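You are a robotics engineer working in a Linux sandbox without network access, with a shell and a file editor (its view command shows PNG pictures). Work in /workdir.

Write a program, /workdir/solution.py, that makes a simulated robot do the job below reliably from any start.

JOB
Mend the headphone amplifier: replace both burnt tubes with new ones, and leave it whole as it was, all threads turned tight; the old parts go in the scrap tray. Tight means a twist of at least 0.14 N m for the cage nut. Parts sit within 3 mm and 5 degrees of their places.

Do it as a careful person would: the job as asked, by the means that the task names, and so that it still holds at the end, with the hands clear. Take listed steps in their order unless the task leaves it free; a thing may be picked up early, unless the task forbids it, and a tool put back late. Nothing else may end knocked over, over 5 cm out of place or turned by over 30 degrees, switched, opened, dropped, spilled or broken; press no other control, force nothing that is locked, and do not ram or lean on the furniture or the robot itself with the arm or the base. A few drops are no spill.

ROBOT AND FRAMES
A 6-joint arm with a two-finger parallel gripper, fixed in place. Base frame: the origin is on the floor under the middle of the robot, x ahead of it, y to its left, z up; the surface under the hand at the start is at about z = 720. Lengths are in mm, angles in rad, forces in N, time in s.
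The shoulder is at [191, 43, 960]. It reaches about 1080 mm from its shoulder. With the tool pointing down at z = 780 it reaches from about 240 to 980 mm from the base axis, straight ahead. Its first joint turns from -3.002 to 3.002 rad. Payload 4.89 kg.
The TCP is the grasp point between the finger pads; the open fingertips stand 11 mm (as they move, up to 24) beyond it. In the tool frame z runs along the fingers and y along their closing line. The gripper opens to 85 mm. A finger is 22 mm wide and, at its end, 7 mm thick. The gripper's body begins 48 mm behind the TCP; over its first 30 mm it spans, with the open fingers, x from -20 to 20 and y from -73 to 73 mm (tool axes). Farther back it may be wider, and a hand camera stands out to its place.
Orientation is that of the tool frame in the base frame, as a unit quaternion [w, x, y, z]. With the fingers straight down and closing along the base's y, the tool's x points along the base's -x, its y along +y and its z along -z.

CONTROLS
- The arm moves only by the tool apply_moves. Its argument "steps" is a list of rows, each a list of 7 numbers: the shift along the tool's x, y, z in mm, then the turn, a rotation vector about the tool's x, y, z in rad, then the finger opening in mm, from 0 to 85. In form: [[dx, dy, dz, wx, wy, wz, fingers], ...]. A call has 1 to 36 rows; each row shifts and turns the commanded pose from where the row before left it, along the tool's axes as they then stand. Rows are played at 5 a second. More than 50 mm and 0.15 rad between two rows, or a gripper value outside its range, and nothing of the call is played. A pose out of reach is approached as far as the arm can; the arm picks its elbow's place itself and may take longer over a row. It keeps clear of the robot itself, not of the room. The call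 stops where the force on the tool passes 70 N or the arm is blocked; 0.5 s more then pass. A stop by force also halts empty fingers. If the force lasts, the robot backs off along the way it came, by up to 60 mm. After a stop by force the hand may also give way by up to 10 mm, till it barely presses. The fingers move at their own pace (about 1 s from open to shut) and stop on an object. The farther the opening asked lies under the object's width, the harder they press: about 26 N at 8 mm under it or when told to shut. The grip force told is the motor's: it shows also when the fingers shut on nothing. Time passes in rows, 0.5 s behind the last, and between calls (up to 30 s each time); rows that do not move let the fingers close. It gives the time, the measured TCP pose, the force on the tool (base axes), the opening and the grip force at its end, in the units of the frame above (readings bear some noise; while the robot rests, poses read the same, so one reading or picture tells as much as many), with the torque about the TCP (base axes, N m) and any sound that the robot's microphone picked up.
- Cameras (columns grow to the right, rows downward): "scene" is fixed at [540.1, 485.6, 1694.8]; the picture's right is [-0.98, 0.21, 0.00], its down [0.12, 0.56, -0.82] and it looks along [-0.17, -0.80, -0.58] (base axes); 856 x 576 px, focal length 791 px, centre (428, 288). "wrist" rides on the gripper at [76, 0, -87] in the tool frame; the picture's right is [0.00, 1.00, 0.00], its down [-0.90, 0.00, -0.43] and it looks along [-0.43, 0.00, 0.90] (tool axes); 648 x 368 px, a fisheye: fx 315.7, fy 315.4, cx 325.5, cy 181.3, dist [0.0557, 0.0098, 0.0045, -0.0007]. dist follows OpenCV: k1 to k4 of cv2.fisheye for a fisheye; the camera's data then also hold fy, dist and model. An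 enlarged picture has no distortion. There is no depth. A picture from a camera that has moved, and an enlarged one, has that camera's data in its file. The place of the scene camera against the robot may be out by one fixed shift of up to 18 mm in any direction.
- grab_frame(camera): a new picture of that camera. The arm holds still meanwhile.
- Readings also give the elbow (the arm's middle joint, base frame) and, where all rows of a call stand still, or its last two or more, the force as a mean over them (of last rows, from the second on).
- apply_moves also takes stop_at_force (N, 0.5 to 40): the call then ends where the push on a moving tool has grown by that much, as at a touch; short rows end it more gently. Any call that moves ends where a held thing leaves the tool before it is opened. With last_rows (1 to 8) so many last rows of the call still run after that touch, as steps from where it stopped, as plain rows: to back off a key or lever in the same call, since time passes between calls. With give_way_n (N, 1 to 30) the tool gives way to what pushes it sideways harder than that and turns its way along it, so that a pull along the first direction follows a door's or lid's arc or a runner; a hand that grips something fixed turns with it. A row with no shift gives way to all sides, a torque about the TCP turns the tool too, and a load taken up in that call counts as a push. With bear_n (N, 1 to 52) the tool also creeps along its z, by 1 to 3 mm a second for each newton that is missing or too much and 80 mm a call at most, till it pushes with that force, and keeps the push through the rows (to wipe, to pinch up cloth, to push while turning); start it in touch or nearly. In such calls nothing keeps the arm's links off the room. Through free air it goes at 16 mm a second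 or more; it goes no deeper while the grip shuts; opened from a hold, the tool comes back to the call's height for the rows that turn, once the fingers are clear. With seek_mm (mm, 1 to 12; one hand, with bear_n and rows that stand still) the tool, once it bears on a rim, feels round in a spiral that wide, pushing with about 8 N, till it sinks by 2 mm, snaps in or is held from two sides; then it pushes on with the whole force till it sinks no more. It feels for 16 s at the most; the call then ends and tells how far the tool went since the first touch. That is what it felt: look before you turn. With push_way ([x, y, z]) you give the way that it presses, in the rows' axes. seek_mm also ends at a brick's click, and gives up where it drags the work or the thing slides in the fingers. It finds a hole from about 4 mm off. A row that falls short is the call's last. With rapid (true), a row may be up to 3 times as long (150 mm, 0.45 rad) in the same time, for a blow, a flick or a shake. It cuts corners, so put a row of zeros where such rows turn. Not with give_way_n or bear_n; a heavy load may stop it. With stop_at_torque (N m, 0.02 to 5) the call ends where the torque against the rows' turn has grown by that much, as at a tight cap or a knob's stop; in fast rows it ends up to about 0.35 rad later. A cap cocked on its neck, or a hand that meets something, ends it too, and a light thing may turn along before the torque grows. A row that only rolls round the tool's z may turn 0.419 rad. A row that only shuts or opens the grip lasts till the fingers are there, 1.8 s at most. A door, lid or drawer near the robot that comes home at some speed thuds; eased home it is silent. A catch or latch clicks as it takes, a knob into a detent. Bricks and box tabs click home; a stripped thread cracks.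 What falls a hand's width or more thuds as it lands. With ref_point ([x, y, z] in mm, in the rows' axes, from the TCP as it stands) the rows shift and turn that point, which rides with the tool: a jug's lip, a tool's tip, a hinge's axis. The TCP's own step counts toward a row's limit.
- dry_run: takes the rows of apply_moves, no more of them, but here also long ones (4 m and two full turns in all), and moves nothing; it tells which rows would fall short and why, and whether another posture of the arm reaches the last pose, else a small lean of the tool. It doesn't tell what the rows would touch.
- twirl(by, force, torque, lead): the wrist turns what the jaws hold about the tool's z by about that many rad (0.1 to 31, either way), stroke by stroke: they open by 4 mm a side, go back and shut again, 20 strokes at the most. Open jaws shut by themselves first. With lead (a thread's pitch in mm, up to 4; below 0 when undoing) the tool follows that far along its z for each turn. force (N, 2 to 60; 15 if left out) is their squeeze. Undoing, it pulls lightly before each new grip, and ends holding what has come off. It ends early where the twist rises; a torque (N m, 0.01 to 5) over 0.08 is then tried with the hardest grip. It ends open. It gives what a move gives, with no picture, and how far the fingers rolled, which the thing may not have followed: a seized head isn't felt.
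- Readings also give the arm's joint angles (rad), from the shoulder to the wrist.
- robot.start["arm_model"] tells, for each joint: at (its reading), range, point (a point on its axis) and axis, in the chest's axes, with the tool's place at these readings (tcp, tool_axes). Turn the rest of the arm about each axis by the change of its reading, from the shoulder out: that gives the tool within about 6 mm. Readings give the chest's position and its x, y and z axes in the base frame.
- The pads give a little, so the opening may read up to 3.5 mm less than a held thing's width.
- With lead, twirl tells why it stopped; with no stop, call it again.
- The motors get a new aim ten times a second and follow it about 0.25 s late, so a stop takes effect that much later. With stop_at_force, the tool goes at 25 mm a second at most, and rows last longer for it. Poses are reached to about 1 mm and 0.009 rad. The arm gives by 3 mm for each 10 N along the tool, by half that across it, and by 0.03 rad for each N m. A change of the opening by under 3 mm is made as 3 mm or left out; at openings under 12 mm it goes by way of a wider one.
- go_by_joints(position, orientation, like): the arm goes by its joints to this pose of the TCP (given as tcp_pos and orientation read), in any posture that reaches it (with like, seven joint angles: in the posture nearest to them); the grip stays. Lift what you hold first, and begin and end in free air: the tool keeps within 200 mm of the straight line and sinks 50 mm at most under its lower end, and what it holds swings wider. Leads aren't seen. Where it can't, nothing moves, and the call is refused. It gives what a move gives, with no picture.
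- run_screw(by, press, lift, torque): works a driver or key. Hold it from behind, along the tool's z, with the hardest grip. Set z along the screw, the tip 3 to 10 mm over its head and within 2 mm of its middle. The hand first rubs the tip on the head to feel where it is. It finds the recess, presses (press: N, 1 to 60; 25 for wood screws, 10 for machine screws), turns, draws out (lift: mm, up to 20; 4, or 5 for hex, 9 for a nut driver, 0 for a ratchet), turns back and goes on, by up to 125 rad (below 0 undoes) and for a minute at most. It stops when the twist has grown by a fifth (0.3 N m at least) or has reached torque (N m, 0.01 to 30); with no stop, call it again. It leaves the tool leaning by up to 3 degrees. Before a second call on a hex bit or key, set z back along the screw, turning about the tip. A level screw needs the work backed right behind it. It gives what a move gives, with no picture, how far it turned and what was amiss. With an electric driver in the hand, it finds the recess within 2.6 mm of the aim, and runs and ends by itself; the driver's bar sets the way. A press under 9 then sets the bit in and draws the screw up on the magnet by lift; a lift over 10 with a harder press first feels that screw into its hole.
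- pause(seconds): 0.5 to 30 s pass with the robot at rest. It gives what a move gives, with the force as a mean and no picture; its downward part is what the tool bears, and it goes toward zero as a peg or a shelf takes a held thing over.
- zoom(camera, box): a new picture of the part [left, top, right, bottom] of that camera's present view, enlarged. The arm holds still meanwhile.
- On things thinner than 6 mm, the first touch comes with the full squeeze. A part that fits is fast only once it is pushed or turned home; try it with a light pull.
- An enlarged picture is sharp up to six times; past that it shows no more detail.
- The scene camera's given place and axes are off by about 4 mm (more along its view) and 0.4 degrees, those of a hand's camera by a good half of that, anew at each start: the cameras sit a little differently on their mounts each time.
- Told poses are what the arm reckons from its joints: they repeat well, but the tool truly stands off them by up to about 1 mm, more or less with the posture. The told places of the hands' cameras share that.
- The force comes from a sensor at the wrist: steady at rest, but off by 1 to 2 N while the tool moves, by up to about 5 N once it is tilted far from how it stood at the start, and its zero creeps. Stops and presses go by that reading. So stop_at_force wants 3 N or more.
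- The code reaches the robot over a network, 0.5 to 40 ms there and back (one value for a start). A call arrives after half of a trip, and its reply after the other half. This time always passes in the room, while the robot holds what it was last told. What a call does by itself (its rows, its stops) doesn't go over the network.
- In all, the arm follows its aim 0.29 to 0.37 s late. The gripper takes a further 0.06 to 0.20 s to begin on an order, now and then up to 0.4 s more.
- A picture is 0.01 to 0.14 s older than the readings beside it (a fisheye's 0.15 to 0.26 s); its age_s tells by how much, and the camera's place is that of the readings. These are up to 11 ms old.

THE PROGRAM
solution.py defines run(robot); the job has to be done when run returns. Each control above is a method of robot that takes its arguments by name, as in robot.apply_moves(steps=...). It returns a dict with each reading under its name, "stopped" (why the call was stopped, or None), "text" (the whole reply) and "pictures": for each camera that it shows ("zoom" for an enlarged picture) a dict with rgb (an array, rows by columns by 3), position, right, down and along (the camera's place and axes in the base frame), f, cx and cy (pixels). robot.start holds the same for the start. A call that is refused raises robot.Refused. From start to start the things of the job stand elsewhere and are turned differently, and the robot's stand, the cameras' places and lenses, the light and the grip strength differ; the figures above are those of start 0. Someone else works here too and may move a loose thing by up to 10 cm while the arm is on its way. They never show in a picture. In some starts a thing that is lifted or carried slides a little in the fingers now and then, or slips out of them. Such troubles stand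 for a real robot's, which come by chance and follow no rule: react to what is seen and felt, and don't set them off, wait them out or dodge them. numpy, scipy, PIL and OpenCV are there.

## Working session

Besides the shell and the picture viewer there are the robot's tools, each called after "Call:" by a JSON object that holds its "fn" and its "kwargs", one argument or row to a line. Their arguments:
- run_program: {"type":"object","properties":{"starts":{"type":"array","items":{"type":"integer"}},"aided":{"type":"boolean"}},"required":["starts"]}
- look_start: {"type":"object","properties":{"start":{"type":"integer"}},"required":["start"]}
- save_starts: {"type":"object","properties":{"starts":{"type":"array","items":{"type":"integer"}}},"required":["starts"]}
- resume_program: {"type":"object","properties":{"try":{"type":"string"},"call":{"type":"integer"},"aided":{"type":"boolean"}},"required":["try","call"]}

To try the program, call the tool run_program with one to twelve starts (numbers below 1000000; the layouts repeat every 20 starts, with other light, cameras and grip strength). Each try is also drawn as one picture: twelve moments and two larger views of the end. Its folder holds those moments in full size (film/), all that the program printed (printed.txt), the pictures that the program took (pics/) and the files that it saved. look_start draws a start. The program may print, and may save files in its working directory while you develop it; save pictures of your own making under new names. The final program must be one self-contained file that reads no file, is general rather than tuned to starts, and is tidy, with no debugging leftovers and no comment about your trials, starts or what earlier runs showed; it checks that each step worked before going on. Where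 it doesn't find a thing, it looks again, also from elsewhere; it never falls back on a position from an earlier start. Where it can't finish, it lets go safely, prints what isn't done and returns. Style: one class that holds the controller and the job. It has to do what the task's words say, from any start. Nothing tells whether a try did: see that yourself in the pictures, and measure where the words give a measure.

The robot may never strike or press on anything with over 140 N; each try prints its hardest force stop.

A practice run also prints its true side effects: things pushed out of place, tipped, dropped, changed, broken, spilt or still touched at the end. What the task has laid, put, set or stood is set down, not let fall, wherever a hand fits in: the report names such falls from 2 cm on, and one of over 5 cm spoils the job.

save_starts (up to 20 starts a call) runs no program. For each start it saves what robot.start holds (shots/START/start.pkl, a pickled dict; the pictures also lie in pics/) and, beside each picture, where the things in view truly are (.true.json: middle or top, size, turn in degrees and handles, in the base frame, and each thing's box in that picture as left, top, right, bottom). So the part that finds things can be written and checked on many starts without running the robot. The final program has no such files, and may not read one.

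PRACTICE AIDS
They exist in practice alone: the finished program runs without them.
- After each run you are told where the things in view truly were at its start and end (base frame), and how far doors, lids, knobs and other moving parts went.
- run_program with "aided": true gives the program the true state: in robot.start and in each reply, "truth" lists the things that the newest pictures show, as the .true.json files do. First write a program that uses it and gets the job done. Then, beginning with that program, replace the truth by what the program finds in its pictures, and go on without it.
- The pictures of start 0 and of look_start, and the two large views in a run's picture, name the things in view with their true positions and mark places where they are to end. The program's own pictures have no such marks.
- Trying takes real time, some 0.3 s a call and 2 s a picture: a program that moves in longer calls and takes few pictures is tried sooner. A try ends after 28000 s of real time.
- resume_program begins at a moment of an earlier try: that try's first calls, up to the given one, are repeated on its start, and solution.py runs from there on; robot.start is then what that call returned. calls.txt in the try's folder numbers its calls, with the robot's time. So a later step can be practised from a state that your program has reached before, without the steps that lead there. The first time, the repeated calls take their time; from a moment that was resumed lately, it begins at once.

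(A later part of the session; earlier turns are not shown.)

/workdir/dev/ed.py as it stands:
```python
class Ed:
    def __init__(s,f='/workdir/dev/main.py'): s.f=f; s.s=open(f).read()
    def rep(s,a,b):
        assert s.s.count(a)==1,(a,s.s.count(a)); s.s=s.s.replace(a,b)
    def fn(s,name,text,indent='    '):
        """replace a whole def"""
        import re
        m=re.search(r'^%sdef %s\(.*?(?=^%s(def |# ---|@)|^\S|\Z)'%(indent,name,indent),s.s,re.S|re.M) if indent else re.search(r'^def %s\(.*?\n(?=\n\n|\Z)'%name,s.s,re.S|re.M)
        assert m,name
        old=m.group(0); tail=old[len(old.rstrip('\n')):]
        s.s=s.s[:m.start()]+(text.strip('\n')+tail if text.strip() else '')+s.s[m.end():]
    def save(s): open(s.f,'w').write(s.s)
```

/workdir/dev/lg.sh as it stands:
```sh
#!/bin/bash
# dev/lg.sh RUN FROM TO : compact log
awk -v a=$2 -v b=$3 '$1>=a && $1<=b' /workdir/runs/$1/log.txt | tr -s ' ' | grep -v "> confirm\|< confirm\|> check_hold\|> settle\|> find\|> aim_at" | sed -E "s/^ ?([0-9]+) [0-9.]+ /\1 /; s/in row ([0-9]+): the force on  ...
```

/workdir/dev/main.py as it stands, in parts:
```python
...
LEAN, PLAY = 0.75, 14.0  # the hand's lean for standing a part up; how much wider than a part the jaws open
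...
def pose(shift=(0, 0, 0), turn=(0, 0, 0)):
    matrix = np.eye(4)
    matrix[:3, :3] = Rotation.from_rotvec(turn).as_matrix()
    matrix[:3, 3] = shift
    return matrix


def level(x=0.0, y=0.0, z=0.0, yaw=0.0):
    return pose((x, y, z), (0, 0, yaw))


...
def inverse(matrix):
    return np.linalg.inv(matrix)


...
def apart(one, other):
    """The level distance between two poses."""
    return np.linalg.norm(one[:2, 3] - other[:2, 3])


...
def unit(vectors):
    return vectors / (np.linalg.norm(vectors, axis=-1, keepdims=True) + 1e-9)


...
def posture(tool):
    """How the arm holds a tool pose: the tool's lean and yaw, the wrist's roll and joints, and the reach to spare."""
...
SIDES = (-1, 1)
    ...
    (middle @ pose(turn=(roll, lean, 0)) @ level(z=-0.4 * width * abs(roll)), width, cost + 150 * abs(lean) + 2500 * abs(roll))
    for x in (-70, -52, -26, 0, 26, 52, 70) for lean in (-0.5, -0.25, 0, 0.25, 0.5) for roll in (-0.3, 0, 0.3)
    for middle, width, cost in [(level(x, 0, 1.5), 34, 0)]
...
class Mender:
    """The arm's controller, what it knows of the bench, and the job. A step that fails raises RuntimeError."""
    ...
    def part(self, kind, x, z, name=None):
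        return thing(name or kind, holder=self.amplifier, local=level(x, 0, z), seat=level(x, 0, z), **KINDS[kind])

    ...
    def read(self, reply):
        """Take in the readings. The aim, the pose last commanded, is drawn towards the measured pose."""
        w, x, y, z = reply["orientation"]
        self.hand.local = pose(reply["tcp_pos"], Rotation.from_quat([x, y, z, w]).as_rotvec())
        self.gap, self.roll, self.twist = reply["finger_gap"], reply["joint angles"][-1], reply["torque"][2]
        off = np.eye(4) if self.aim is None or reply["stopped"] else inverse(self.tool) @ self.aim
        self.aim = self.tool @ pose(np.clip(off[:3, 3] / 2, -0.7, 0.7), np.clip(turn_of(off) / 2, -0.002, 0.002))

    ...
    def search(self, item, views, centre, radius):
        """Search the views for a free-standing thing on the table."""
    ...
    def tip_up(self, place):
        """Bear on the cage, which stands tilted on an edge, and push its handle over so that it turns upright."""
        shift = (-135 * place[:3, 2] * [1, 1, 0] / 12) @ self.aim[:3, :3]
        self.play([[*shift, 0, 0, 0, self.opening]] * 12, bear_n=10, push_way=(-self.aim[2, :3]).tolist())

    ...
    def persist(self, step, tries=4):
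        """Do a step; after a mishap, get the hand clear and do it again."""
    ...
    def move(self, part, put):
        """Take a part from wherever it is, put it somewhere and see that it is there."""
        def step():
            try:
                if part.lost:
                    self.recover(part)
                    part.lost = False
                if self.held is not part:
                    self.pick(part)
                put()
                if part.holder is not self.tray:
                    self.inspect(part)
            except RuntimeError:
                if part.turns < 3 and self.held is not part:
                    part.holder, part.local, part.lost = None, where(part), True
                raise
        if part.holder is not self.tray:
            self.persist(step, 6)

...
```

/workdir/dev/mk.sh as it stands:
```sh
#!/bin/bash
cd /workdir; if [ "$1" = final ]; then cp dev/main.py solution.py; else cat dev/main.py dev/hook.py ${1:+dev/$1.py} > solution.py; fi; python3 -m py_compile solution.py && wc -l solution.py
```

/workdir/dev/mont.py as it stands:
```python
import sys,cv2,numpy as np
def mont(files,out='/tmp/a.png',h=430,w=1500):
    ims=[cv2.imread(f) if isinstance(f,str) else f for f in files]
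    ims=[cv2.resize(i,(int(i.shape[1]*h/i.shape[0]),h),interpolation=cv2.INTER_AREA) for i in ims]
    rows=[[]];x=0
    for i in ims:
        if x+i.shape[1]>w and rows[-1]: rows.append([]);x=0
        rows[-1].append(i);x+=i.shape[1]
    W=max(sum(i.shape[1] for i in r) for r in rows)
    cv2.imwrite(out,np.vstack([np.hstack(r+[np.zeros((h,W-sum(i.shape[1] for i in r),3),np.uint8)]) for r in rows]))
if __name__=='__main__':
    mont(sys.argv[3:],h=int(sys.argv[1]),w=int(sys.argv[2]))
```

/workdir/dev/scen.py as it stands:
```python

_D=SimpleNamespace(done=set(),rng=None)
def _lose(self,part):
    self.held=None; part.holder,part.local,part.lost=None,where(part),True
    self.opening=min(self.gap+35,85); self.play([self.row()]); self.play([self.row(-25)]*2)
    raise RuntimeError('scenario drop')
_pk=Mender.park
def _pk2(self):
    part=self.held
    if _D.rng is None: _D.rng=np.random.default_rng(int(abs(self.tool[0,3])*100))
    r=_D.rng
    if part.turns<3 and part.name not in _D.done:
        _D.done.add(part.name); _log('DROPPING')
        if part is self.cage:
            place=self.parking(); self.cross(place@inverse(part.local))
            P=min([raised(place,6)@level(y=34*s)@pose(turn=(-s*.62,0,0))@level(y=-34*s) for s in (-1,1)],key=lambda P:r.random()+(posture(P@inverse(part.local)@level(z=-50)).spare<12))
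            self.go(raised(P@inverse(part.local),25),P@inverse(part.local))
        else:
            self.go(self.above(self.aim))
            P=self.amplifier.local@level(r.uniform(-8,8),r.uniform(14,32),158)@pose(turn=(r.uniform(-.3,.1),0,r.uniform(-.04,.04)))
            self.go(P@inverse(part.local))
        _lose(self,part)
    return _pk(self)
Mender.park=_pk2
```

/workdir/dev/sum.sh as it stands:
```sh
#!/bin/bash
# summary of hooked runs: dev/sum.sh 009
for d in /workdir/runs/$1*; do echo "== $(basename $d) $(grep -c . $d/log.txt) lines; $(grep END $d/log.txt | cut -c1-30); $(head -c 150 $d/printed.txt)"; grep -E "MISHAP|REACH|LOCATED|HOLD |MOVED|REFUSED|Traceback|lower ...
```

```bash
cd /workdir && awk '$1>=147 && $1<=151' runs/015_start12/log.txt | grep -v " T \| fit " | tr -s ' '| cut -c1-150 | head -14; dev/lg.sh 015_start5 152 166 60 | grep -v " T \| fit "; dev/lg.sh 015_start5 174 180 60 | grep -v " T \| fit ";  dev/lg.sh 015_start5 190 204 60 | grep -v " T \| fit "
```

```text
 147 297.2 LOCATED cage [360.94 552.64 765.23] (324.4 606.7 755.3 y29.8 t81.4) amp [-190.31 83.32 45.23] ([361.0, 553.0, 765.0], 34.0, 80)
 147 297.2 > rescue cage
 147 297.2 HOLD [ -0. -6. 123.] [-1.3 0. ] 57 lean 0.12 cost 4960
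 148 329.9 . 10 [399.6, 496.3, 929.2] F [-0.6, 0.5, -0.3] Tz 0.02 g 57.8 j7 1.677 
 149 333.6 . 6 [400.1, 496.4, 859.1] F [-0.7, 0.3, 0.3] Tz 0.01 g 57.8 j7 1.677 
 150 364.2 . 10 {'stop_at_force': 6} [398.6, 499.1, 835.8] F [-1.0, -0.1, 1.7] Tz 0.01 g 57.1 j7 1.684 in row 8: the force on the tool changed by as m
 150 364.2 MISHAP the jaws did not get hold of the cage
 150 364.2 > draw_back
 151 377.6 . 1 [397.8, 499.0, 835.7] F [-0.5, 0.8, -0.2] Tz 0.02 g 69.3 j7 1.682 
152 LOCATED cage [ 205.89 -548. 753.55] (269.7 -564.7 755.0 y75.5 t88.8) amp [ 57.83 -252.82 33.55] ([207.0,-548.0,754.0],-105.0,9
152 > rescue cage
152 HOLD [ 0. -6. 123.] [-1.3 0. ] 57 lean 0.29 cost 1746
153 . 10 [124.8,-527.1,929.6] F [0.4,-0.8,0.7] Tz 0.07 g 57.6 
154 . 6 [125.3,-526.9,834.2] F [0.5,-0.5,0.1] Tz 0.05 g 57.6 
155 . 9 {f: 6} [137.5,-530.4,791.5] F [0.4,-0.8,1.0] Tz 0.05 g 57.6 
156 . 9 {f: 6} [144.2,-532.1,767.1] F [0.5,-1.0,0.3] Tz 0.07 g 57.6 
157 . 1 [144.3,-531.9,767.5] F [-0.7,-0.6,2.0] Tz 0.15 g 49.9 
158 . 25 {f: 30} [143.1,-532.1,865.5] F [0.9,-0.7,-2.8] Tz 0.01 g 49.9 
158 > park
159 . 16 [227.5,-575.3,1040.3] F [-1.5,-0.6,-2.1] Tz -0.12 g 49.9 
160 > set_down (270.0 -600.0 736.4 y-120.0 t28.8)
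161 . 7 [226.8,-575.1,946.9] F [-1.3,-0.6,-2.6] Tz -0.1 g 49.9 
162 . 14 {f: 8} [227.8,-575.3,879.9] F [-0.8,-1.0,-1.3] Tz -0.11 g 49.9 
163 . 21 {f: 4} [227.1,-575.4,858.5] F [-0.9,-0.7,-1.6] Tz -0.09 g 49.9 STOP14 
163 > tip_up (270.0 -600.0 736.4 y-120.0 t28.8)
164 . 12 {'bear_n': 10,'push_way': [0.7184522749421183,0.0008104425016060568,0.6955757843782706]} [283.0,-607.8,858.3] F [-4.7,0.9
164 > withdraw cage
165 . 1 [283.0,-607.6,858.6] F [-2.1,0.6,2.7] Tz -0.17 g 64.3 
166 . 6 [326.7,-631.7,902.6] F [-1.3,-1.0,0.5] Tz -0.15 g 64.8 
166 > locate cage
174 LOCATED cage [ 247.89 -588.39 753.28] (305.1 -621.2 754.8 y63.9 t88.7) amp [ 89.8 -204.1 33.28] ([249.0,-588.0,754.0],-120.0,9
174 > rescue cage
174 HOLD [ -0. -5. 122.] [-1.05 0. ] 57 lean 0.54 cost 1435
175 . 16 [158.1,-537.7,929.6] F [0.4,-0.4,0.2] Tz 0.05 g 57.6 
176 . 6 [158.4,-537.5,825.1] F [-0.1,-0.8,0.1] Tz 0.09 g 57.6 
177 . 9 {f: 6} [179.1,-548.7,786.5] F [0.1,-0.4,0.3] Tz 0.06 g 57.6 
178 . 9 {f: 6} [190.1,-555.0,765.2] F [0.1,-0.3,0.4] Tz 0.05 g 57.6 
179 . 1 [190.0,-554.9,765.2] F [0.0,-0.3,0.3] Tz 0.0 g 49.9 
180 . 25 {f: 30} [190.0,-555.1,795.3] F [0.3,-0.5,0.3] Tz 0.02 g 21.6 in row 8: the held thing left the tool; the commanded pose i
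180 STOP stopped in row 8: the held thing left the tool; the commanded pose is now the measured one | 9,-1.745] / chest position: 
180 MISHAP the cage slipped out of the fingers
180 > draw_back
190 LOCATED cage [ 246.54 -588.12 753.19] (303.6 -621.3 754.8 y64.6 t88.6) amp [ 89.79 -205.48 33.19] ([248.0,-588.0,754.0],-120.0
190 > rescue cage
190 HOLD [ -0. -5. 122.] [-1.05 0. ] 57 lean 0.54 cost 1420
191 . 10 [157.3,-537.1,929.3] F [1.7,-0.6,-0.2] Tz 0.0 g 57.3 
192 . 6 [156.8,-536.5,824.6] F [0.0,0.1,0.7] Tz 0.03 g 57.3 
193 . 9 {f: 6} [177.1,-548.2,785.9] F [0.4,-0.2,-0.1] Tz 0.03 g 57.3 
194 . 9 {f: 6} [188.8,-554.7,764.5] F [0.2,0.4,-0.4] Tz 0.01 g 57.3 
195 . 1 [188.8,-554.5,764.6] F [-0.2,0.4,-0.2] Tz 0.0 g 49.9 
196 . 25 {f: 30} [189.8,-554.9,863.8] F [-0.2,0.1,-4.0] Tz 0.01 g 49.9 
196 > park
197 . 18 [252.2,-580.2,1042.9] F [-1.2,-0.4,-1.0] Tz -0.1 g 49.9 
198 > set_down (270.0 -590.0 728.4 y-120.0 t14.3)
199 . 7 [252.5,-579.9,950.4] F [-1.0,-0.8,-1.6] Tz -0.1 g 49.9 
200 . 14 {f: 8} [251.7,-579.4,881.8] F [-1.3,-1.0,-2.0] Tz -0.14 g 49.9 
201 . 21 {f: 4} [251.4,-579.2,860.9] F [-1.4,-1.1,-1.6] Tz -0.14 g 49.9 STOP13 
201 > tip_up (270.0 -590.0 728.4 y-120.0 t14.3)
202 . 12 {'bear_n': 10,'push_way': [0.7180331570538921,-0.0014507335096455853,0.6960073855524127]} [280.2,-595.3,856.7] F [-4.0,0.
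202 > withdraw cage
203 . 1 [280.2,-595.3,856.8] F [-1.1,-0.8,0.4] Tz -0.12 g 64.8 
204 . 5 [318.9,-617.1,896.4] F [-1.0,-0.2,-0.3] Tz -0.06 g 64.8 
204 > locate cage
```

```bash
cd /workdir && cat > /tmp/t26.py <<'E'
import sys; sys.path.insert(0,'/workdir/dev')
from off import *
ims=[]
for run,ns in (('015_start12',(143,145)),('015_start9',(172,174)),('015_start8',(144,146)),('015_start0',(165,167))):
    for n in ns: ims.append(cv2.imread(f'/workdir/runs/{run}/v{n:04d}.jpg'))
mont(ims,h=380,w=1530)
E
python3 /tmp/t26.py
```

```text
(no output)
```

View /tmp/a.png

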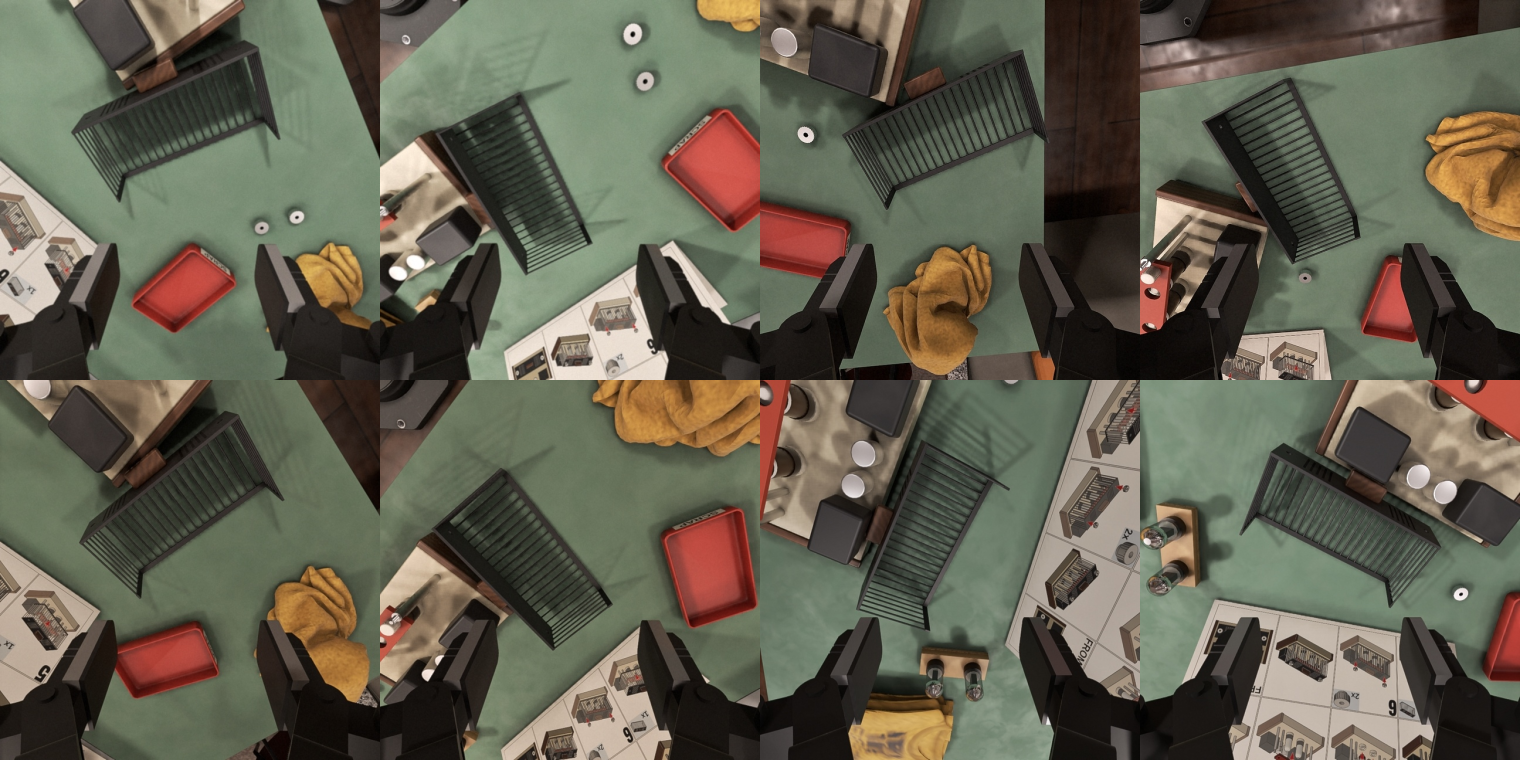

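```bash
cd /workdir && for s in 3 5; do grep -E "HOLD|MISHAP|LOCATED ret" runs/015_start$s/log.txt | tr -s ' ' | cut -c1-120 | tail -9; done; dev/lg.sh 015_start3 283 285 | grep -v " T "; dev/lg.sh 015_start3 297 299 | grep -v " T "; dev/lg.sh 015_start3 311 315 | grep -v " T "
python3 - <<'E'
import sys; sys.path.insert(0,'dev')
from ed import Ed
e=Ed()
e.fn('tip_up','')
e.rep('''        if part is self.cage and place[2, 2] < 0.99:
            self.tip_up(place)
''','')
e.rep('''LEAN, PLAY = 0.75, 14.0  # the hand's lean for standing a part up; how much wider than a part the jaws open
''','''LEAN, PLAY = 1.1, 14.0  # the hand's greatest lean; how much wider than a part the jaws open to let it go
''')
e.rep('''for lean in (0.4, LEAN, 1.05, 1.3) for s in SIDES]''','''for lean in (0.4, 0.75, 1.05, 1.3) for s in SIDES]''')
e.rep('''< LEAN + 0.15:''','''< 0.9:''')
e.rep('''        rest = pose(turn=-unit(lean) * max(np.linalg.norm(lean) - LEAN - 0.05, 0))
''','''        rest = pose(turn=-unit(lean) * max(np.linalg.norm(lean) - (LEAN if part is self.cage else 0.8), 0))
''')
e.save()
E
grep -n -B3 -A6 "def park(self" dev/main.py | head -30
cat > dev/mon.sh <<'E'
#!/bin/bash
while true; do echo "$(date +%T) $(free -m | awk '/Mem/{print $3,$7}') | $(ps -eo rss,nlwp,pcpu,comm --sort=-rss | awk 'NR>1&&NR<9{printf "%d/%d/%d ",$1/1024,$2,$3}')"; sleep 5; done > /tmp/mon.txt
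E
chmod +x dev/mon.sh; (setsid dev/mon.sh >/dev/null 2>&1 &) ; dev/mk.sh scen
```

```text
 295 770.0 LOCATED retainer [ 310.18 -537.02 770.03] (310.2 -537.0 766.0 y-128.3 t0.3) amp [ 9.84 35.38 50.03] ([310.0, 
 295 770.0 HOLD [0. 0. 2.] [-0. -0.] 43 lean 0.01 cost 5509
 299 789.2 MISHAP the jaws did not get hold of the retainer
 309 814.0 LOCATED retainer [ 310.38 -537. 769.65] (310.4 -537.0 765.7 y-128.3 t0.4) amp [ 9.7 35.53 49.65] ([310.0, -53
 309 814.0 HOLD [-0. 0. 2.] [0. 0.25] 43 lean 0.25 cost 6135
 313 835.0 MISHAP the jaws did not get hold of the retainer
 323 860.1 LOCATED retainer [ 310.33 -537.13 769.52] (310.3 -537.1 765.5 y-128.3 t0.5) amp [ 9.83 35.58 49.52] ([310.0, 
 323 860.1 HOLD [-0. -0. 2.] [-0. -0.25] 43 lean 0.24 cost 6508
 344 924.9 LOCATED retainer [ 10.09 -790.89 724.33] (10.0 -790.9 720.3 y89.8 t1.0) amp [395.8 -39.02 4.33]
 324 832.7 LOCATED retainer [ 501.54 -547.83 769.68] (501.6 -547.8 765.7 y-100.4 t0.4) amp [ 3.25 37.75 49.68] ([503.0, 
 324 832.7 HOLD [-0. -0. 2.] [-0. 0.25] 43 lean 0.25 cost 5689
 327 850.1 MISHAP the jaws did not get hold of the retainer
 337 874.5 LOCATED retainer [ 501.5 -547.87 769.75] (501.5 -547.9 765.7 y-100.4 t0.2) amp [ 3.3 37.72 49.75] ([503.0, -5
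 337 874.5 HOLD [-26. -0. 2.] [-0. -0.] 43 lean 0.00 cost 5807
 340 890.5 MISHAP the jaws did not get hold of the retainer
 350 913.1 LOCATED retainer [ 501.53 -547.8 769.96] (501.5 -547.8 766.0 y-100.3 t0.1) amp [ 3.22 37.74 49.96] ([503.0, -
 350 913.1 HOLD [-0. 0. 2.] [-0. 0.] 43 lean 0.00 cost 5957
 372 981.7 LOCATED retainer [ 579.18 -280.7 723.92] (579.1 -280.7 719.9 y-75.0 t0.5) amp [-273.6 64.89 3.92] ([580.0, -2
283 . 6 [325.5,-516.1,860.3] F [-0.1,-0.4,0.5] Tz 0.0 g 42.2 
284 . 9 {f: 6} [325.8,-516.3,815.7] F [0.5,-0.3,0.4] Tz -0.01 g 42.2 
285 . 9 {f: 6} [325.9,-516.8,799.3] F [0.3,-0.4,1.1] Tz 0.0 g 42.2 STOP9h 
285 MISHAP the jaws did not get hold of the retainer
285 > draw_back
297 . 6 [309.2,-537.9,860.8] F [-0.2,-0.2,0.2] Tz 0.01 g 43.6 
298 . 9 {f: 6} [310.2,-537.0,815.7] F [-0.1,-0.2,0.1] Tz -0.01 g 43.6 
299 . 9 {f: 6} [309.9,-536.9,799.2] F [0.1,0.5,0.5] Tz 0.01 g 43.6 STOP8h 
299 MISHAP the jaws did not get hold of the retainer
299 > draw_back
311 . 6 [295.9,-554.9,857.6] F [1.0,0.5,0.7] Tz 0.01 g 43.6 
312 . 9 {f: 6} [302.9,-546.6,814.4] F [0.1,1.3,0.3] Tz 0.0 g 43.2 
313 . 9 {f: 6} [304.7,-544.2,804.1] F [-0.3,1.3,0.0] Tz -0.01 g 43.2 STOP6h 
313 MISHAP the jaws did not get hold of the retainer
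313 > draw_back
314 . 1 [302.3,-541.7,802.7] F [-6.3,8.1,-1.3] Tz 0.05 g 54.1 
315 . 26 {f: 30} [284.3,-569.6,927.1] F [0.9,1.4,0.0] Tz -0.03 g 55.1 
315 > recover retainer
315 > locate retainer
1113-            raise RuntimeError(f"the {part.name} did not come to stand")
1114-        self.let_go(holder, level(*where(part)[:2, 3], place[2, 3], yaw_of(place)))
1115-
1116:    def park(self):
1117-        """Stand the held part on the table, having seen from above that its place is free."""
1118-        place = self.parking()
1119-        for _ in range(3):
1120-            self.cross(place @ inverse(self.held.local))
1121-            view = self.look()
1122-            rows, columns = np.indices(CELLS)
1499 solution.py
```

```bash
cd /workdir && python3 - <<'E'
import sys; sys.path.insert(0,'dev')
from ed import Ed
e=Ed()
e.rep('for roll in (-0.3, 0, 0.3)','for roll in (-0.3, -0.15, 0, 0.15, 0.3)')
e.rep('self.persist(step, 6)','self.persist(step, 8)')
e.save()
e=Ed('dev/scen.py')
e.rep("key=lambda P:r.random()+(posture(P@inverse(part.local)@level(z=-50)).spare<12))","key=lambda P:-apart(P@level(z=130),self.amplifier.local)+500*(posture(P@inverse(part.local)@level(z=-50)).spare<12))")
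e.s+='''
_mv=Mender.move
def _mv2(self,part,put):
    if self.retainer.holder is None and not self.retainer.lost: return
    return _mv(self,part,put)
Mender.move=_mv2
'''
e.save()
E
dev/mk.sh scen
```

```text
1505 solution.py
```

Call:
{"fn": "run_program", "kwargs": {
  "starts": [5,8,9,12],
  "aided": true
}}

```text
start 5: the program ran to its end; ended at 290 s after 144 calls; force stops 0; side effects: ha cage is still touched; picture: runs/016_start5/film.png
truly, at the start (base frame, mm): headphone amplifier middle [500.0, -544.0, 802.0], turned -101.0 degrees; tube retainer middle [467.0, -537.0, 848.0], turned -101.0 degrees; tube cage middle [467.0, -537.0, 833.0], turned -101.0 degrees; new tube middle [340.0, -781.0, 770.0], turned -131.0 degrees; new tube middle [390.0, -825.0, 770.0], turned -131.0 degrees; retainer cap middle [479.0, -469.0, 860.0], turned -101.0 degrees; cage nut middle [485.0, -440.0, 885.0], turned -101.0 degrees; cage nut middle [449.0, -635.0, 885.0], turned -101.0 degrees; burnt tube middle [472.0, -506.0, 807.0], turned -101.0 degrees; burnt tube middle [461.0, -569.0, 807.0], turned -101.0 degrees; scrap tray top [778.0, -381.0, 724.0], turned -137.0 degrees
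truly, at the end (base frame, mm): headphone amplifier middle [500.0, -544.0, 802.0], turned -100.0 degrees; tube retainer middle [467.0, -537.0, 848.0], turned -100.0 degrees; tube cage middle [200.0, -536.0, 973.0], turned -111.0 degrees; new tube middle [390.0, -825.0, 770.0], turned -131.0 degrees; retainer cap middle [479.0, -469.0, 860.0], turned -100.0 degrees; retainer cap middle [454.0, -606.0, 860.0], turned -100.0 degrees; cage nut middle [671.0, -501.0, 727.0], turned -97.0 degrees; cage nut middle [500.0, -319.0, 727.0], turned -128.0 degrees; burnt tube middle [472.0, -506.0, 807.0], turned -100.0 degrees; burnt tube middle [461.0, -569.0, 807.0], turned -100.0 degrees; scrap tray top [778.0, -381.0, 724.0], turned -137.0 degrees; folded tour t-shirt middle [170.0, -864.0, 772.0], turned -135.0 degrees; folded tour t-shirt middle [168.0, -860.0, 751.0], turned -134.0 degrees
Stopped: a pose was out of reach. Not done: take off the cage, take off a cap, take off a cap, take off the retainer, scrap a burnt tube, scrap a burnt tube, fit a new tube, fit a new tube, refit the retainer, refit a cap, refit a cap, refit the cage, tighten a cage nut, tighten a cage nut.
The hand could not be cleared: a pose was out of reach.

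start 8: the program ran to its end; ended at 790 s after 349 calls; force stops 0; side effects: none; picture: runs/016_start8/film.png
truly, at the start (base frame, mm): headphone amplifier middle [646.0, -102.0, 802.0], turned -87.0 degrees; tube retainer middle [612.0, -103.0, 848.0], turned -87.0 degrees; tube cage middle [612.0, -103.0, 833.0], turned -87.0 degrees; new tube middle [791.0, -301.0, 770.0], turned -86.0 degrees; new tube middle [857.0, -297.0, 770.0], turned -86.0 degrees; cage nut middle [607.0, -4.0, 885.0], turned -87.0 degrees; cage nut middle [617.0, -202.0, 885.0], turned -87.0 degrees; burnt tube middle [611.0, -71.0, 807.0], turned -87.0 degrees; burnt tube middle [614.0, -135.0, 807.0], turned -87.0 degrees; scrap tray top [887.0, 286.0, 724.0], turned -111.0 degrees
truly, at the end (base frame, mm): headphone amplifier middle [647.0, -102.0, 802.0], turned -87.0 degrees; tube retainer middle [821.0, -99.0, 724.0], turned -90.0 degrees; tube cage middle [712.0, 152.0, 786.0], turned -15.0 degrees; new tube middle [791.0, -301.0, 770.0], turned -86.0 degrees; new tube middle [857.0, -297.0, 770.0], turned -86.0 degrees; retainer cap middle [543.0, -380.0, 727.0], turned -120.0 degrees; retainer cap middle [612.0, -301.0, 727.0], turned -180.0 degrees; cage nut middle [560.0, -321.0, 727.0], turned -127.0 degrees; cage nut middle [661.0, -319.0, 727.0], turned -172.0 degrees; burnt tube middle [854.0, 300.0, 764.0], turned -82.0 degrees; burnt tube middle [910.0, 258.0, 764.0], turned -51.0 degrees; scrap tray top [887.0, 286.0, 724.0], turned -111.0 degrees; amplifier leaflet middle [1019.0, -55.0, 853.0], turned -84.0 degrees; tube stand middle [824.0, -299.0, 730.0], turned -86.0 degrees

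start 9: the program ran to its end; ended at 746 s after 258 calls; force stops 0; side effects: none; picture: runs/016_start9/film.png
truly, at the start (base frame, mm): headphone amplifier middle [655.0, 285.0, 802.0], turned -27.0 degrees; tube cage middle [640.0, 255.0, 833.0], turned -27.0 degrees; new tube middle [697.0, 38.0, 770.0], turned -92.0 degrees; new tube middle [763.0, 35.0, 770.0], turned -92.0 degrees; cage nut middle [552.0, 300.0, 885.0], turned -27.0 degrees; cage nut middle [728.0, 210.0, 885.0], turned -27.0 degrees; burnt tube middle [612.0, 269.0, 807.0], turned -27.0 degrees; burnt tube middle [669.0, 240.0, 807.0], turned -27.0 degrees; scrap tray top [788.0, 604.0, 724.0], turned -112.0 degrees
truly, at the end (base frame, mm): headphone amplifier middle [655.0, 285.0, 802.0], turned -27.0 degrees; tube retainer middle [640.0, 255.0, 848.0], turned -27.0 degrees; tube cage middle [517.0, 450.0, 754.0], turned 16.0 degrees; new tube middle [697.0, 38.0, 770.0], turned -92.0 degrees; new tube middle [763.0, 35.0, 770.0], turned -92.0 degrees; retainer cap middle [578.0, 287.0, 860.0], turned -27.0 degrees; retainer cap middle [702.0, 223.0, 860.0], turned -27.0 degrees; cage nut middle [601.0, 119.0, 727.0], turned -129.0 degrees; cage nut middle [711.0, 440.0, 727.0], turned -114.0 degrees; burnt tube middle [611.0, 269.0, 807.0], turned -27.0 degrees; burnt tube middle [668.0, 240.0, 807.0], turned -27.0 degrees; scrap tray top [788.0, 604.0, 724.0], turned -112.0 degrees; tube stand middle [730.0, 37.0, 730.0], turned -92.0 degrees; amplifier leaflet middle [933.0, 234.0, 853.0], turned -93.0 degrees
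Stopped: the jaws did not get hold of the cage. Not done: take off the cage, take off a cap, take off a cap, take off the retainer, scrap a burnt tube, scrap a burnt tube, fit a new tube, fit a new tube, refit the retainer, refit a cap, refit a cap, refit the cage, tighten a cage nut, tighten a cage nut.

start 12: the program ran to its end; ended at 697 s after 242 calls; force stops 0; side effects: none; picture: runs/016_start12/film.png
truly, at the start (base frame, mm): headphone amplifier middle [455.0, 381.0, 802.0], turned -47.0 degrees; tube cage middle [430.0, 358.0, 833.0], turned -47.0 degrees; new tube middle [645.0, 422.0, 770.0], turned -40.0 degrees; new tube middle [688.0, 472.0, 770.0], turned -40.0 degrees; cage nut middle [362.0, 430.0, 885.0], turned -47.0 degrees; cage nut middle [498.0, 286.0, 885.0], turned -47.0 degrees; scrap tray top [292.0, 856.0, 724.0], turned -31.0 degrees
truly, at the end (base frame, mm): headphone amplifier middle [455.0, 381.0, 802.0], turned -47.0 degrees; tube retainer middle [430.0, 358.0, 848.0], turned -47.0 degrees; tube cage middle [363.0, 555.0, 765.0], turned 35.0 degrees; new tube middle [645.0, 422.0, 770.0], turned -40.0 degrees; new tube middle [688.0, 472.0, 770.0], turned -40.0 degrees; retainer cap middle [382.0, 409.0, 860.0], turned -47.0 degrees; retainer cap middle [478.0, 307.0, 860.0], turned -47.0 degrees; cage nut middle [192.0, 701.0, 727.0], turned -22.0 degrees; cage nut middle [141.0, 671.0, 727.0], turned 23.0 degrees; burnt tube middle [408.0, 381.0, 807.0], turned -47.0 degrees; burnt tube middle [452.0, 335.0, 807.0], turned -47.0 degrees; scrap tray top [292.0, 856.0, 724.0], turned -31.0 degrees; tube stand middle [667.0, 447.0, 730.0], turned -40.0 degrees; amplifier leaflet middle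 [648.0, 766.0, 853.0], turned -38.0 degrees; folded tour t-shirt middle [723.0, 240.0, 772.0], turned -45.0 degrees
Stopped: the jaws did not get hold of the cage. Not done: take off the cage, take off a cap, take off a cap, take off the retainer, scrap a burnt tube, scrap a burnt tube, fit a new tube, fit a new tube, refit the retainer, refit a cap, refit a cap, refit the cage, tighten a cage nut, tighten a cage nut.
```

```bash
cd /workdir; awk 'NR%14==1' /tmp/mon.txt | head -40; dev/sum.sh 016 7 170 | cut -c1-200; grep -h REACH runs/016_start5/log.txt | head -3 | cut -c1-330
```

```text
== 016_start12 475 lines;  242  696.6 END real 1792.1789; Stopped: the jaws did not get hold of the cage. Not done: take off the cage, take off a cap, take off a cap, take off the retainer, scrap a bu
 115 233.9 MISHAP the cage nut slipped out of the fingers
 158 311.0 LOCATED cage [363. 554.15 765.28] (325.7 607.7 755.3 y31.1 t81.3) amp [-189.85 86.17 45.28] ([363.0, 555.0, 765.0], 35.0, 80)
 158 311.0 HOLD [ -0. -6. 123.] [-1.3 0. ] 57 lean 0.12 cost 4745
 161 347.6 MISHAP the jaws did not get hold of the cage
 171 367.2 LOCATED cage [362.9 553.97 765.62] (325.6 607.4 755.2 y32.5 t80.9) amp [-189.79 85.97 45.62] ([363.0, 555.0, 765.0], 35.0, 80)
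 171 367.2 HOLD [ 0. -6. 123.] [-1.3 0. ] 57 lean 0.11 cost 6489
 174 404.4 MISHAP the jaws did not get hold of the cage
== 016_start5 321 lines;  144  289.8 END real 881.70179; Stopped: a pose was out of reach. Not done: take off the cage, take off a cap, take off a cap, take off the retainer, scrap a burnt tube, scrap
 136 275.9 REACH [('out of reach, approached as far as the arm can', 'row 7 (row 7: joint 6 at its end (1 is at the shoulder); short by 14.0 mm and 0.052 rad)')] [-1.777,
 137 277.6 REACH [('out of reach, approached as far as the arm can', 'row 5 (row 5: joint 6 at its end (1 is at the shoulder); short by 6.0 mm and 0.017 rad)')] [-1.791, 
 137 277.6 MISHAP a pose was out of reach
 138 279.5 REACH [('out of reach, approached as far as the arm can', 'row 6 (row 6: joint 6 at its end (1 is at the shoulder); short by 6.0 mm and 0.017 rad)')] [-1.803, 
 138 279.5 MISHAP a pose was out of reach
 139 281.2 REACH [('out of reach, approached as far as the arm can', 'row 5 (row 5: joint 6 at its end (1 is at the shoulder); short by 6.0 mm and 0.017 rad)')] [-1.812, 
 139 281.2 MISHAP a pose was out of reach
== 016_start8 541 lines;  349  790.0 END real 1773.2158; 
 146 293.0 LOCATED cage [677.28 93.59 764.28] (682.3 158.6 754.3 y-5.9 t81.3) amp [-193.49 76.63 44.28] ([679.0, 94.0, 765.0], -4.0, 80)
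 146 293.0 HOLD [ -0. -6. 123.] [-1.3 0. ] 57 lean 0.12 cost 4618
 167 374.1 LOCATED cage [720.02 163.32 785.51] (719.7 162.8 719.5 y-14.9 t0.5) amp [-261.02 122.77 65.51] ([722.0, 164.0, 786.0], -15.0, 0)
 243 508.2 LOCATED retainer [646.05 -88.78 769.26] (646.0 -88.8 765.3 y-88.5 t0.7) amp [-12.9 36.41 49.26] ([648.0, -89.0, 770.0], -88.0, 180)
 243 508.2 HOLD [-70. 0. 2.] [ 0. -0.5] 43 lean 0.50 cost 13927
 281 604.1 LOCATED retainer [646.05 -88.77 769.92] (646.0 -88.8 765.9 y-88.5 t0.1) amp [-12.9 36.41 49.92] ([648.0, -89.0, 770.0], -88.0, 180)
 281 604.1 HOLD [26. -0. 1.] [-0. 0.] 43 lean 0.00 cost 5095
== 016_start9 443 lines;  258  746.1 END real 1761.0865; Stopped: the jaws did not get hold of the cage. Not done: take off the cage, take off a cap, take off a cap, take off the retainer, scrap a bur
 174 333.6 LOCATED cage [516.58 451.01 753.15] (498.7 514.5 754.8 y-164.5 t88.6) amp [-197.55 120.01 33.15] ([517.0, 450.0, 754.0], 16.0, 90)
 174 333.6 HOLD [ 0. -6. 123.] [-1.3 0. ] 57 lean 0.30 cost 10545
 177 365.5 MISHAP the jaws did not get hold of the cage
 187 386.3 LOCATED cage [516.27 450.86 752.9 ] (498.2 514.3 754.3 y-175.9 t88.8) amp [-197.75 119.74 32.9 ] ([517.0, 450.0, 754.0], 16.0, 90)
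 187 386.3 HOLD [ -0. -6. 123.] [-1.3 0. ] 57 lean 0.29 cost 12547
 190 427.6 MISHAP the jaws did not get hold of the cage
 200 449.0 LOCATED cage [516.47 451.14 753.06] (498.5 514.6 754.8 y-168.6 t88.5) amp [-197.7 120.08 33.06] ([517.0, 450.0, 754.0], 16.0, 90)
 136  275.9 REACH [('out of reach, approached as far as the arm can', 'row 7 (row 7: joint 6 at its end (1 is at the shoulder); short by 14.0 mm and 0.052 rad)')] [-1.777, 0.284, 0.0, 2.07, 2.405, 1.002, -3.058]
 137  277.6  REACH [('out of reach, approached as far as the arm can', 'row 5 (row 5: joint 6 at its end (1 is at the shoulder); short by 6.0 mm and 0.017 rad)')] [-1.791, 0.241, 0.0, 2.065, 2.353, 1.004, -3.063]
 138  279.5  REACH [('out of reach, approached as far as the arm can', 'row 6 (row 6: joint 6 at its end (1 is at the shoulder); short by 6.0 mm and 0.017 rad)')] [-1.803, 0.188, 0.0, 2.059, 2.297, 1.007, -3.058]awk: fatal: cannot open file `/tmp/mon.txt' for reading: No such file or directory
```

```bash
cd /workdir && dev/lg.sh 016_start12 108 128 70 | grep -v " T [htbsn]"; grep -h -B1 -A1 "left the tool" runs/0{09,10,11,14,15,16}*/log.txt | grep "MISHAP" | sed 's/.*MISHAP//' | sort | uniq -c
```

```text
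108 . 6 {f: 4} [497.8,285.8,908.3] F [-0.5,0.5,-0.3] Tz 0.04 g 20.5 STOP3h 
109 . 1 [498.0,284.9,908.4] F [-0.5,0.5,-0.2] Tz 0.01 g 30.4 
110 . 15 [498.1,284.9,908.6] F [0.2,0.8,-0.4] Tz 0.01 g 30.4 
111 . 1 [497.5,285.4,908.6] F [-1.8,2.2,-0.1] Tz 0.0 g 20.5 
112 . 14 [497.4,285.3,909.5] F [-0.8,3.2,-0.2] Tz 0.01 g 20.5 
113 . 6 {f: 4} [498.1,285.4,915.8] F [-0.4,1.0,-0.6] Tz 0.01 g 20.5 
114 . 5 {f: 30} [498.3,285.0,936.1] F [-0.2,0.5,-0.6] Tz 0.01 g 20.5 
114 > park
115 . 24 [138.3,670.4,1041.7] F [0.1,0.9,-0.3] Tz 0.02 g 0.0 in row 24: the held thing left the tool; the commanded pose is now th
115 STOP stopped in row 24: the held thing left the tool; the commanded pose is now the measured one | sition: [0.0,0.1,959.9] / c
115 MISHAP the cage nut slipped out of the fingers
115 T cage nut [192.0,701.0,727.0] -22.0 0 [720.0,735.0]
115 T cage nut [133.0,673.0,727.0] 23.0 0 [720.0,735.0]
115 > draw_back
116 . 1 [138.4,670.4,1041.7] F [0.3,0.4,-0.1] Tz 0.02 g 32.0 
117 . 1 {f: 30} [138.3,670.4,1043.8] F [0.3,0.5,-0.4] Tz 0.01 g 32.0 
117 > recover cage nut
118 fit v118 n82 q0.95 (133.2 672.0 720.0 y-0.0 t0.0) d [-5.67 2.22 0. ] [-0. 0. -0.] col 0.99
118 > pick cage nut
118 > reach_for cage nut
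119 . 6 [133.3,671.8,941.8] F [0.0,0.5,0.2] Tz 0.02 g 32.0 
120 fit v120 n87 q0.70 (133.3 672.3 720.0 y-0.0 t0.0) d [0.06 0.3 0. ] [-0. 0. -0.] col 0.99
121 . 8 [133.3,672.2,790.0] F [0.0,0.7,0.1] Tz 0.02 g 32.0 
121 > inspect cage nut
122 fit v122 n95 q0.88 (133.4 671.9 720.0 y0.0 t0.0) d [ 0.17 -0.13 -0. ] [ 0. -0. 0.] col 0.92
123 . 5 [133.2,672.2,766.6] F [-0.1,0.7,0.0] Tz 0.03 g 32.0 
123 < miss [ 0.23 0.29 -0.09]
124 . 6 {f: 6} [133.4,672.3,745.8] F [0.0,0.0,0.1] Tz 0.0 g 32.0 
125 . 1 [134.1,672.2,745.9] F [-0.1,0.6,0.6] Tz 0.03 g 20.5 
126 . 4 {f: 30} [133.8,672.1,760.9] F [0.3,0.1,-0.2] Tz 0.0 g 20.5 
126 > park
127 . 11 [139.9,670.2,943.3] F [-0.3,1.0,-0.3] Tz 0.01 g 20.5 
128 > set_down (140.0 670.0 720.0 y-135.0 t0.0)
      1  the cage nut slipped out of the fingers
      6  the cage slipped out of the fingers
      2  the retainer slipped out of the fingers
```

```bash
cd /workdir && python3 - <<'E'
import glob,re
for f in sorted(glob.glob('runs/0[01][0-9]_start*/log.txt')):
    L=open(f).read().split('\n')
    for i,l in enumerate(L):
        if 'MISHAP' in l and 'slipped' in l:
            ctx=L[max(0,i-12):i]
            if any('DROPPING' in c for c in ctx[-7:]): continue
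            mv=[c for c in L[:i] if re.match(r'\s*\d+\s+[\d.]+\s+\. ',c)][-4:]
            print(f[5:-8],l.split('MISHAP')[1][:22],' | '.join(' '.join(c.split()[1:4:2])+' z'+re.search(r'\[[-\d.]+, [-\d.]+, ([-\d.]+)\]',c).group(1)+' g'+re.search(r' g ([\d.]+)',c).group(1)+(' r'+re.search(r'in row (\d+)',c).group(1) if 'in row' in c else '') for c in mv))
E
```

```text
009_start10  the cage slipped out  233.2 1 z930.6 g36.8 | 235.2 7 z904.0 g36.5 | 236.7 1 z903.3 g14.1 | 239.8 33 z955.8 g0.0 r14
010_start15  the cage slipped out  568.9 7 z856.1 g35.6 | 570.3 1 z856.1 g14.0 | 571.7 4 z870.8 g14.0 | 573.1 18 z999.0 g0.0 r5
010_start23  the retainer slipped  470.9 4 z744.9 g48.1 | 472.1 1 z745.0 g34.0 | 473.5 4 z759.6 g34.0 | 474.9 18 z902.0 g0.0 r5
010_start25  the retainer slipped  496.0 4 z745.3 g48.3 | 497.3 1 z745.5 g34.0 | 498.8 4 z759.8 g34.0 | 500.6 23 z928.2 g0.0 r7
010_start27  the cage slipped out  245.9 5 z930.2 g36.4 | 247.9 7 z902.6 g36.4 | 249.3 1 z902.7 g13.9 | 251.5 33 z936.2 g0.0 r9
014_start5  the cage slipped out  452.5 6 z1040.6 g49.9 | 457.1 9 z879.2 g49.9 | 459.0 21 z874.2 g49.9 r5 | 461.2 26 z909.4 g40.8 r8
015_start0  the cage slipped out  262.8 1 z930.4 g37.2 | 265.0 7 z903.4 g37.2 | 266.3 1 z903.2 g14.1 | 270.6 33 z977.6 g0.0 r20
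015_start5  the cage slipped out  458.6 9 z786.5 g57.6 | 461.3 9 z765.2 g57.6 | 463.4 1 z765.2 g49.9 | 465.7 25 z795.3 g21.6 r8
016_start12  the cage nut slipped  225.1 14 z909.5 g20.5 | 227.0 6 z915.8 g20.5 | 228.6 5 z936.1 g20.5 | 233.9 24 z1041.7 g0.0 r24
```

```bash
sleep 12; cat /tmp/mon.txt
```

```text
18:35:48 3622
18:35:58 3636
```

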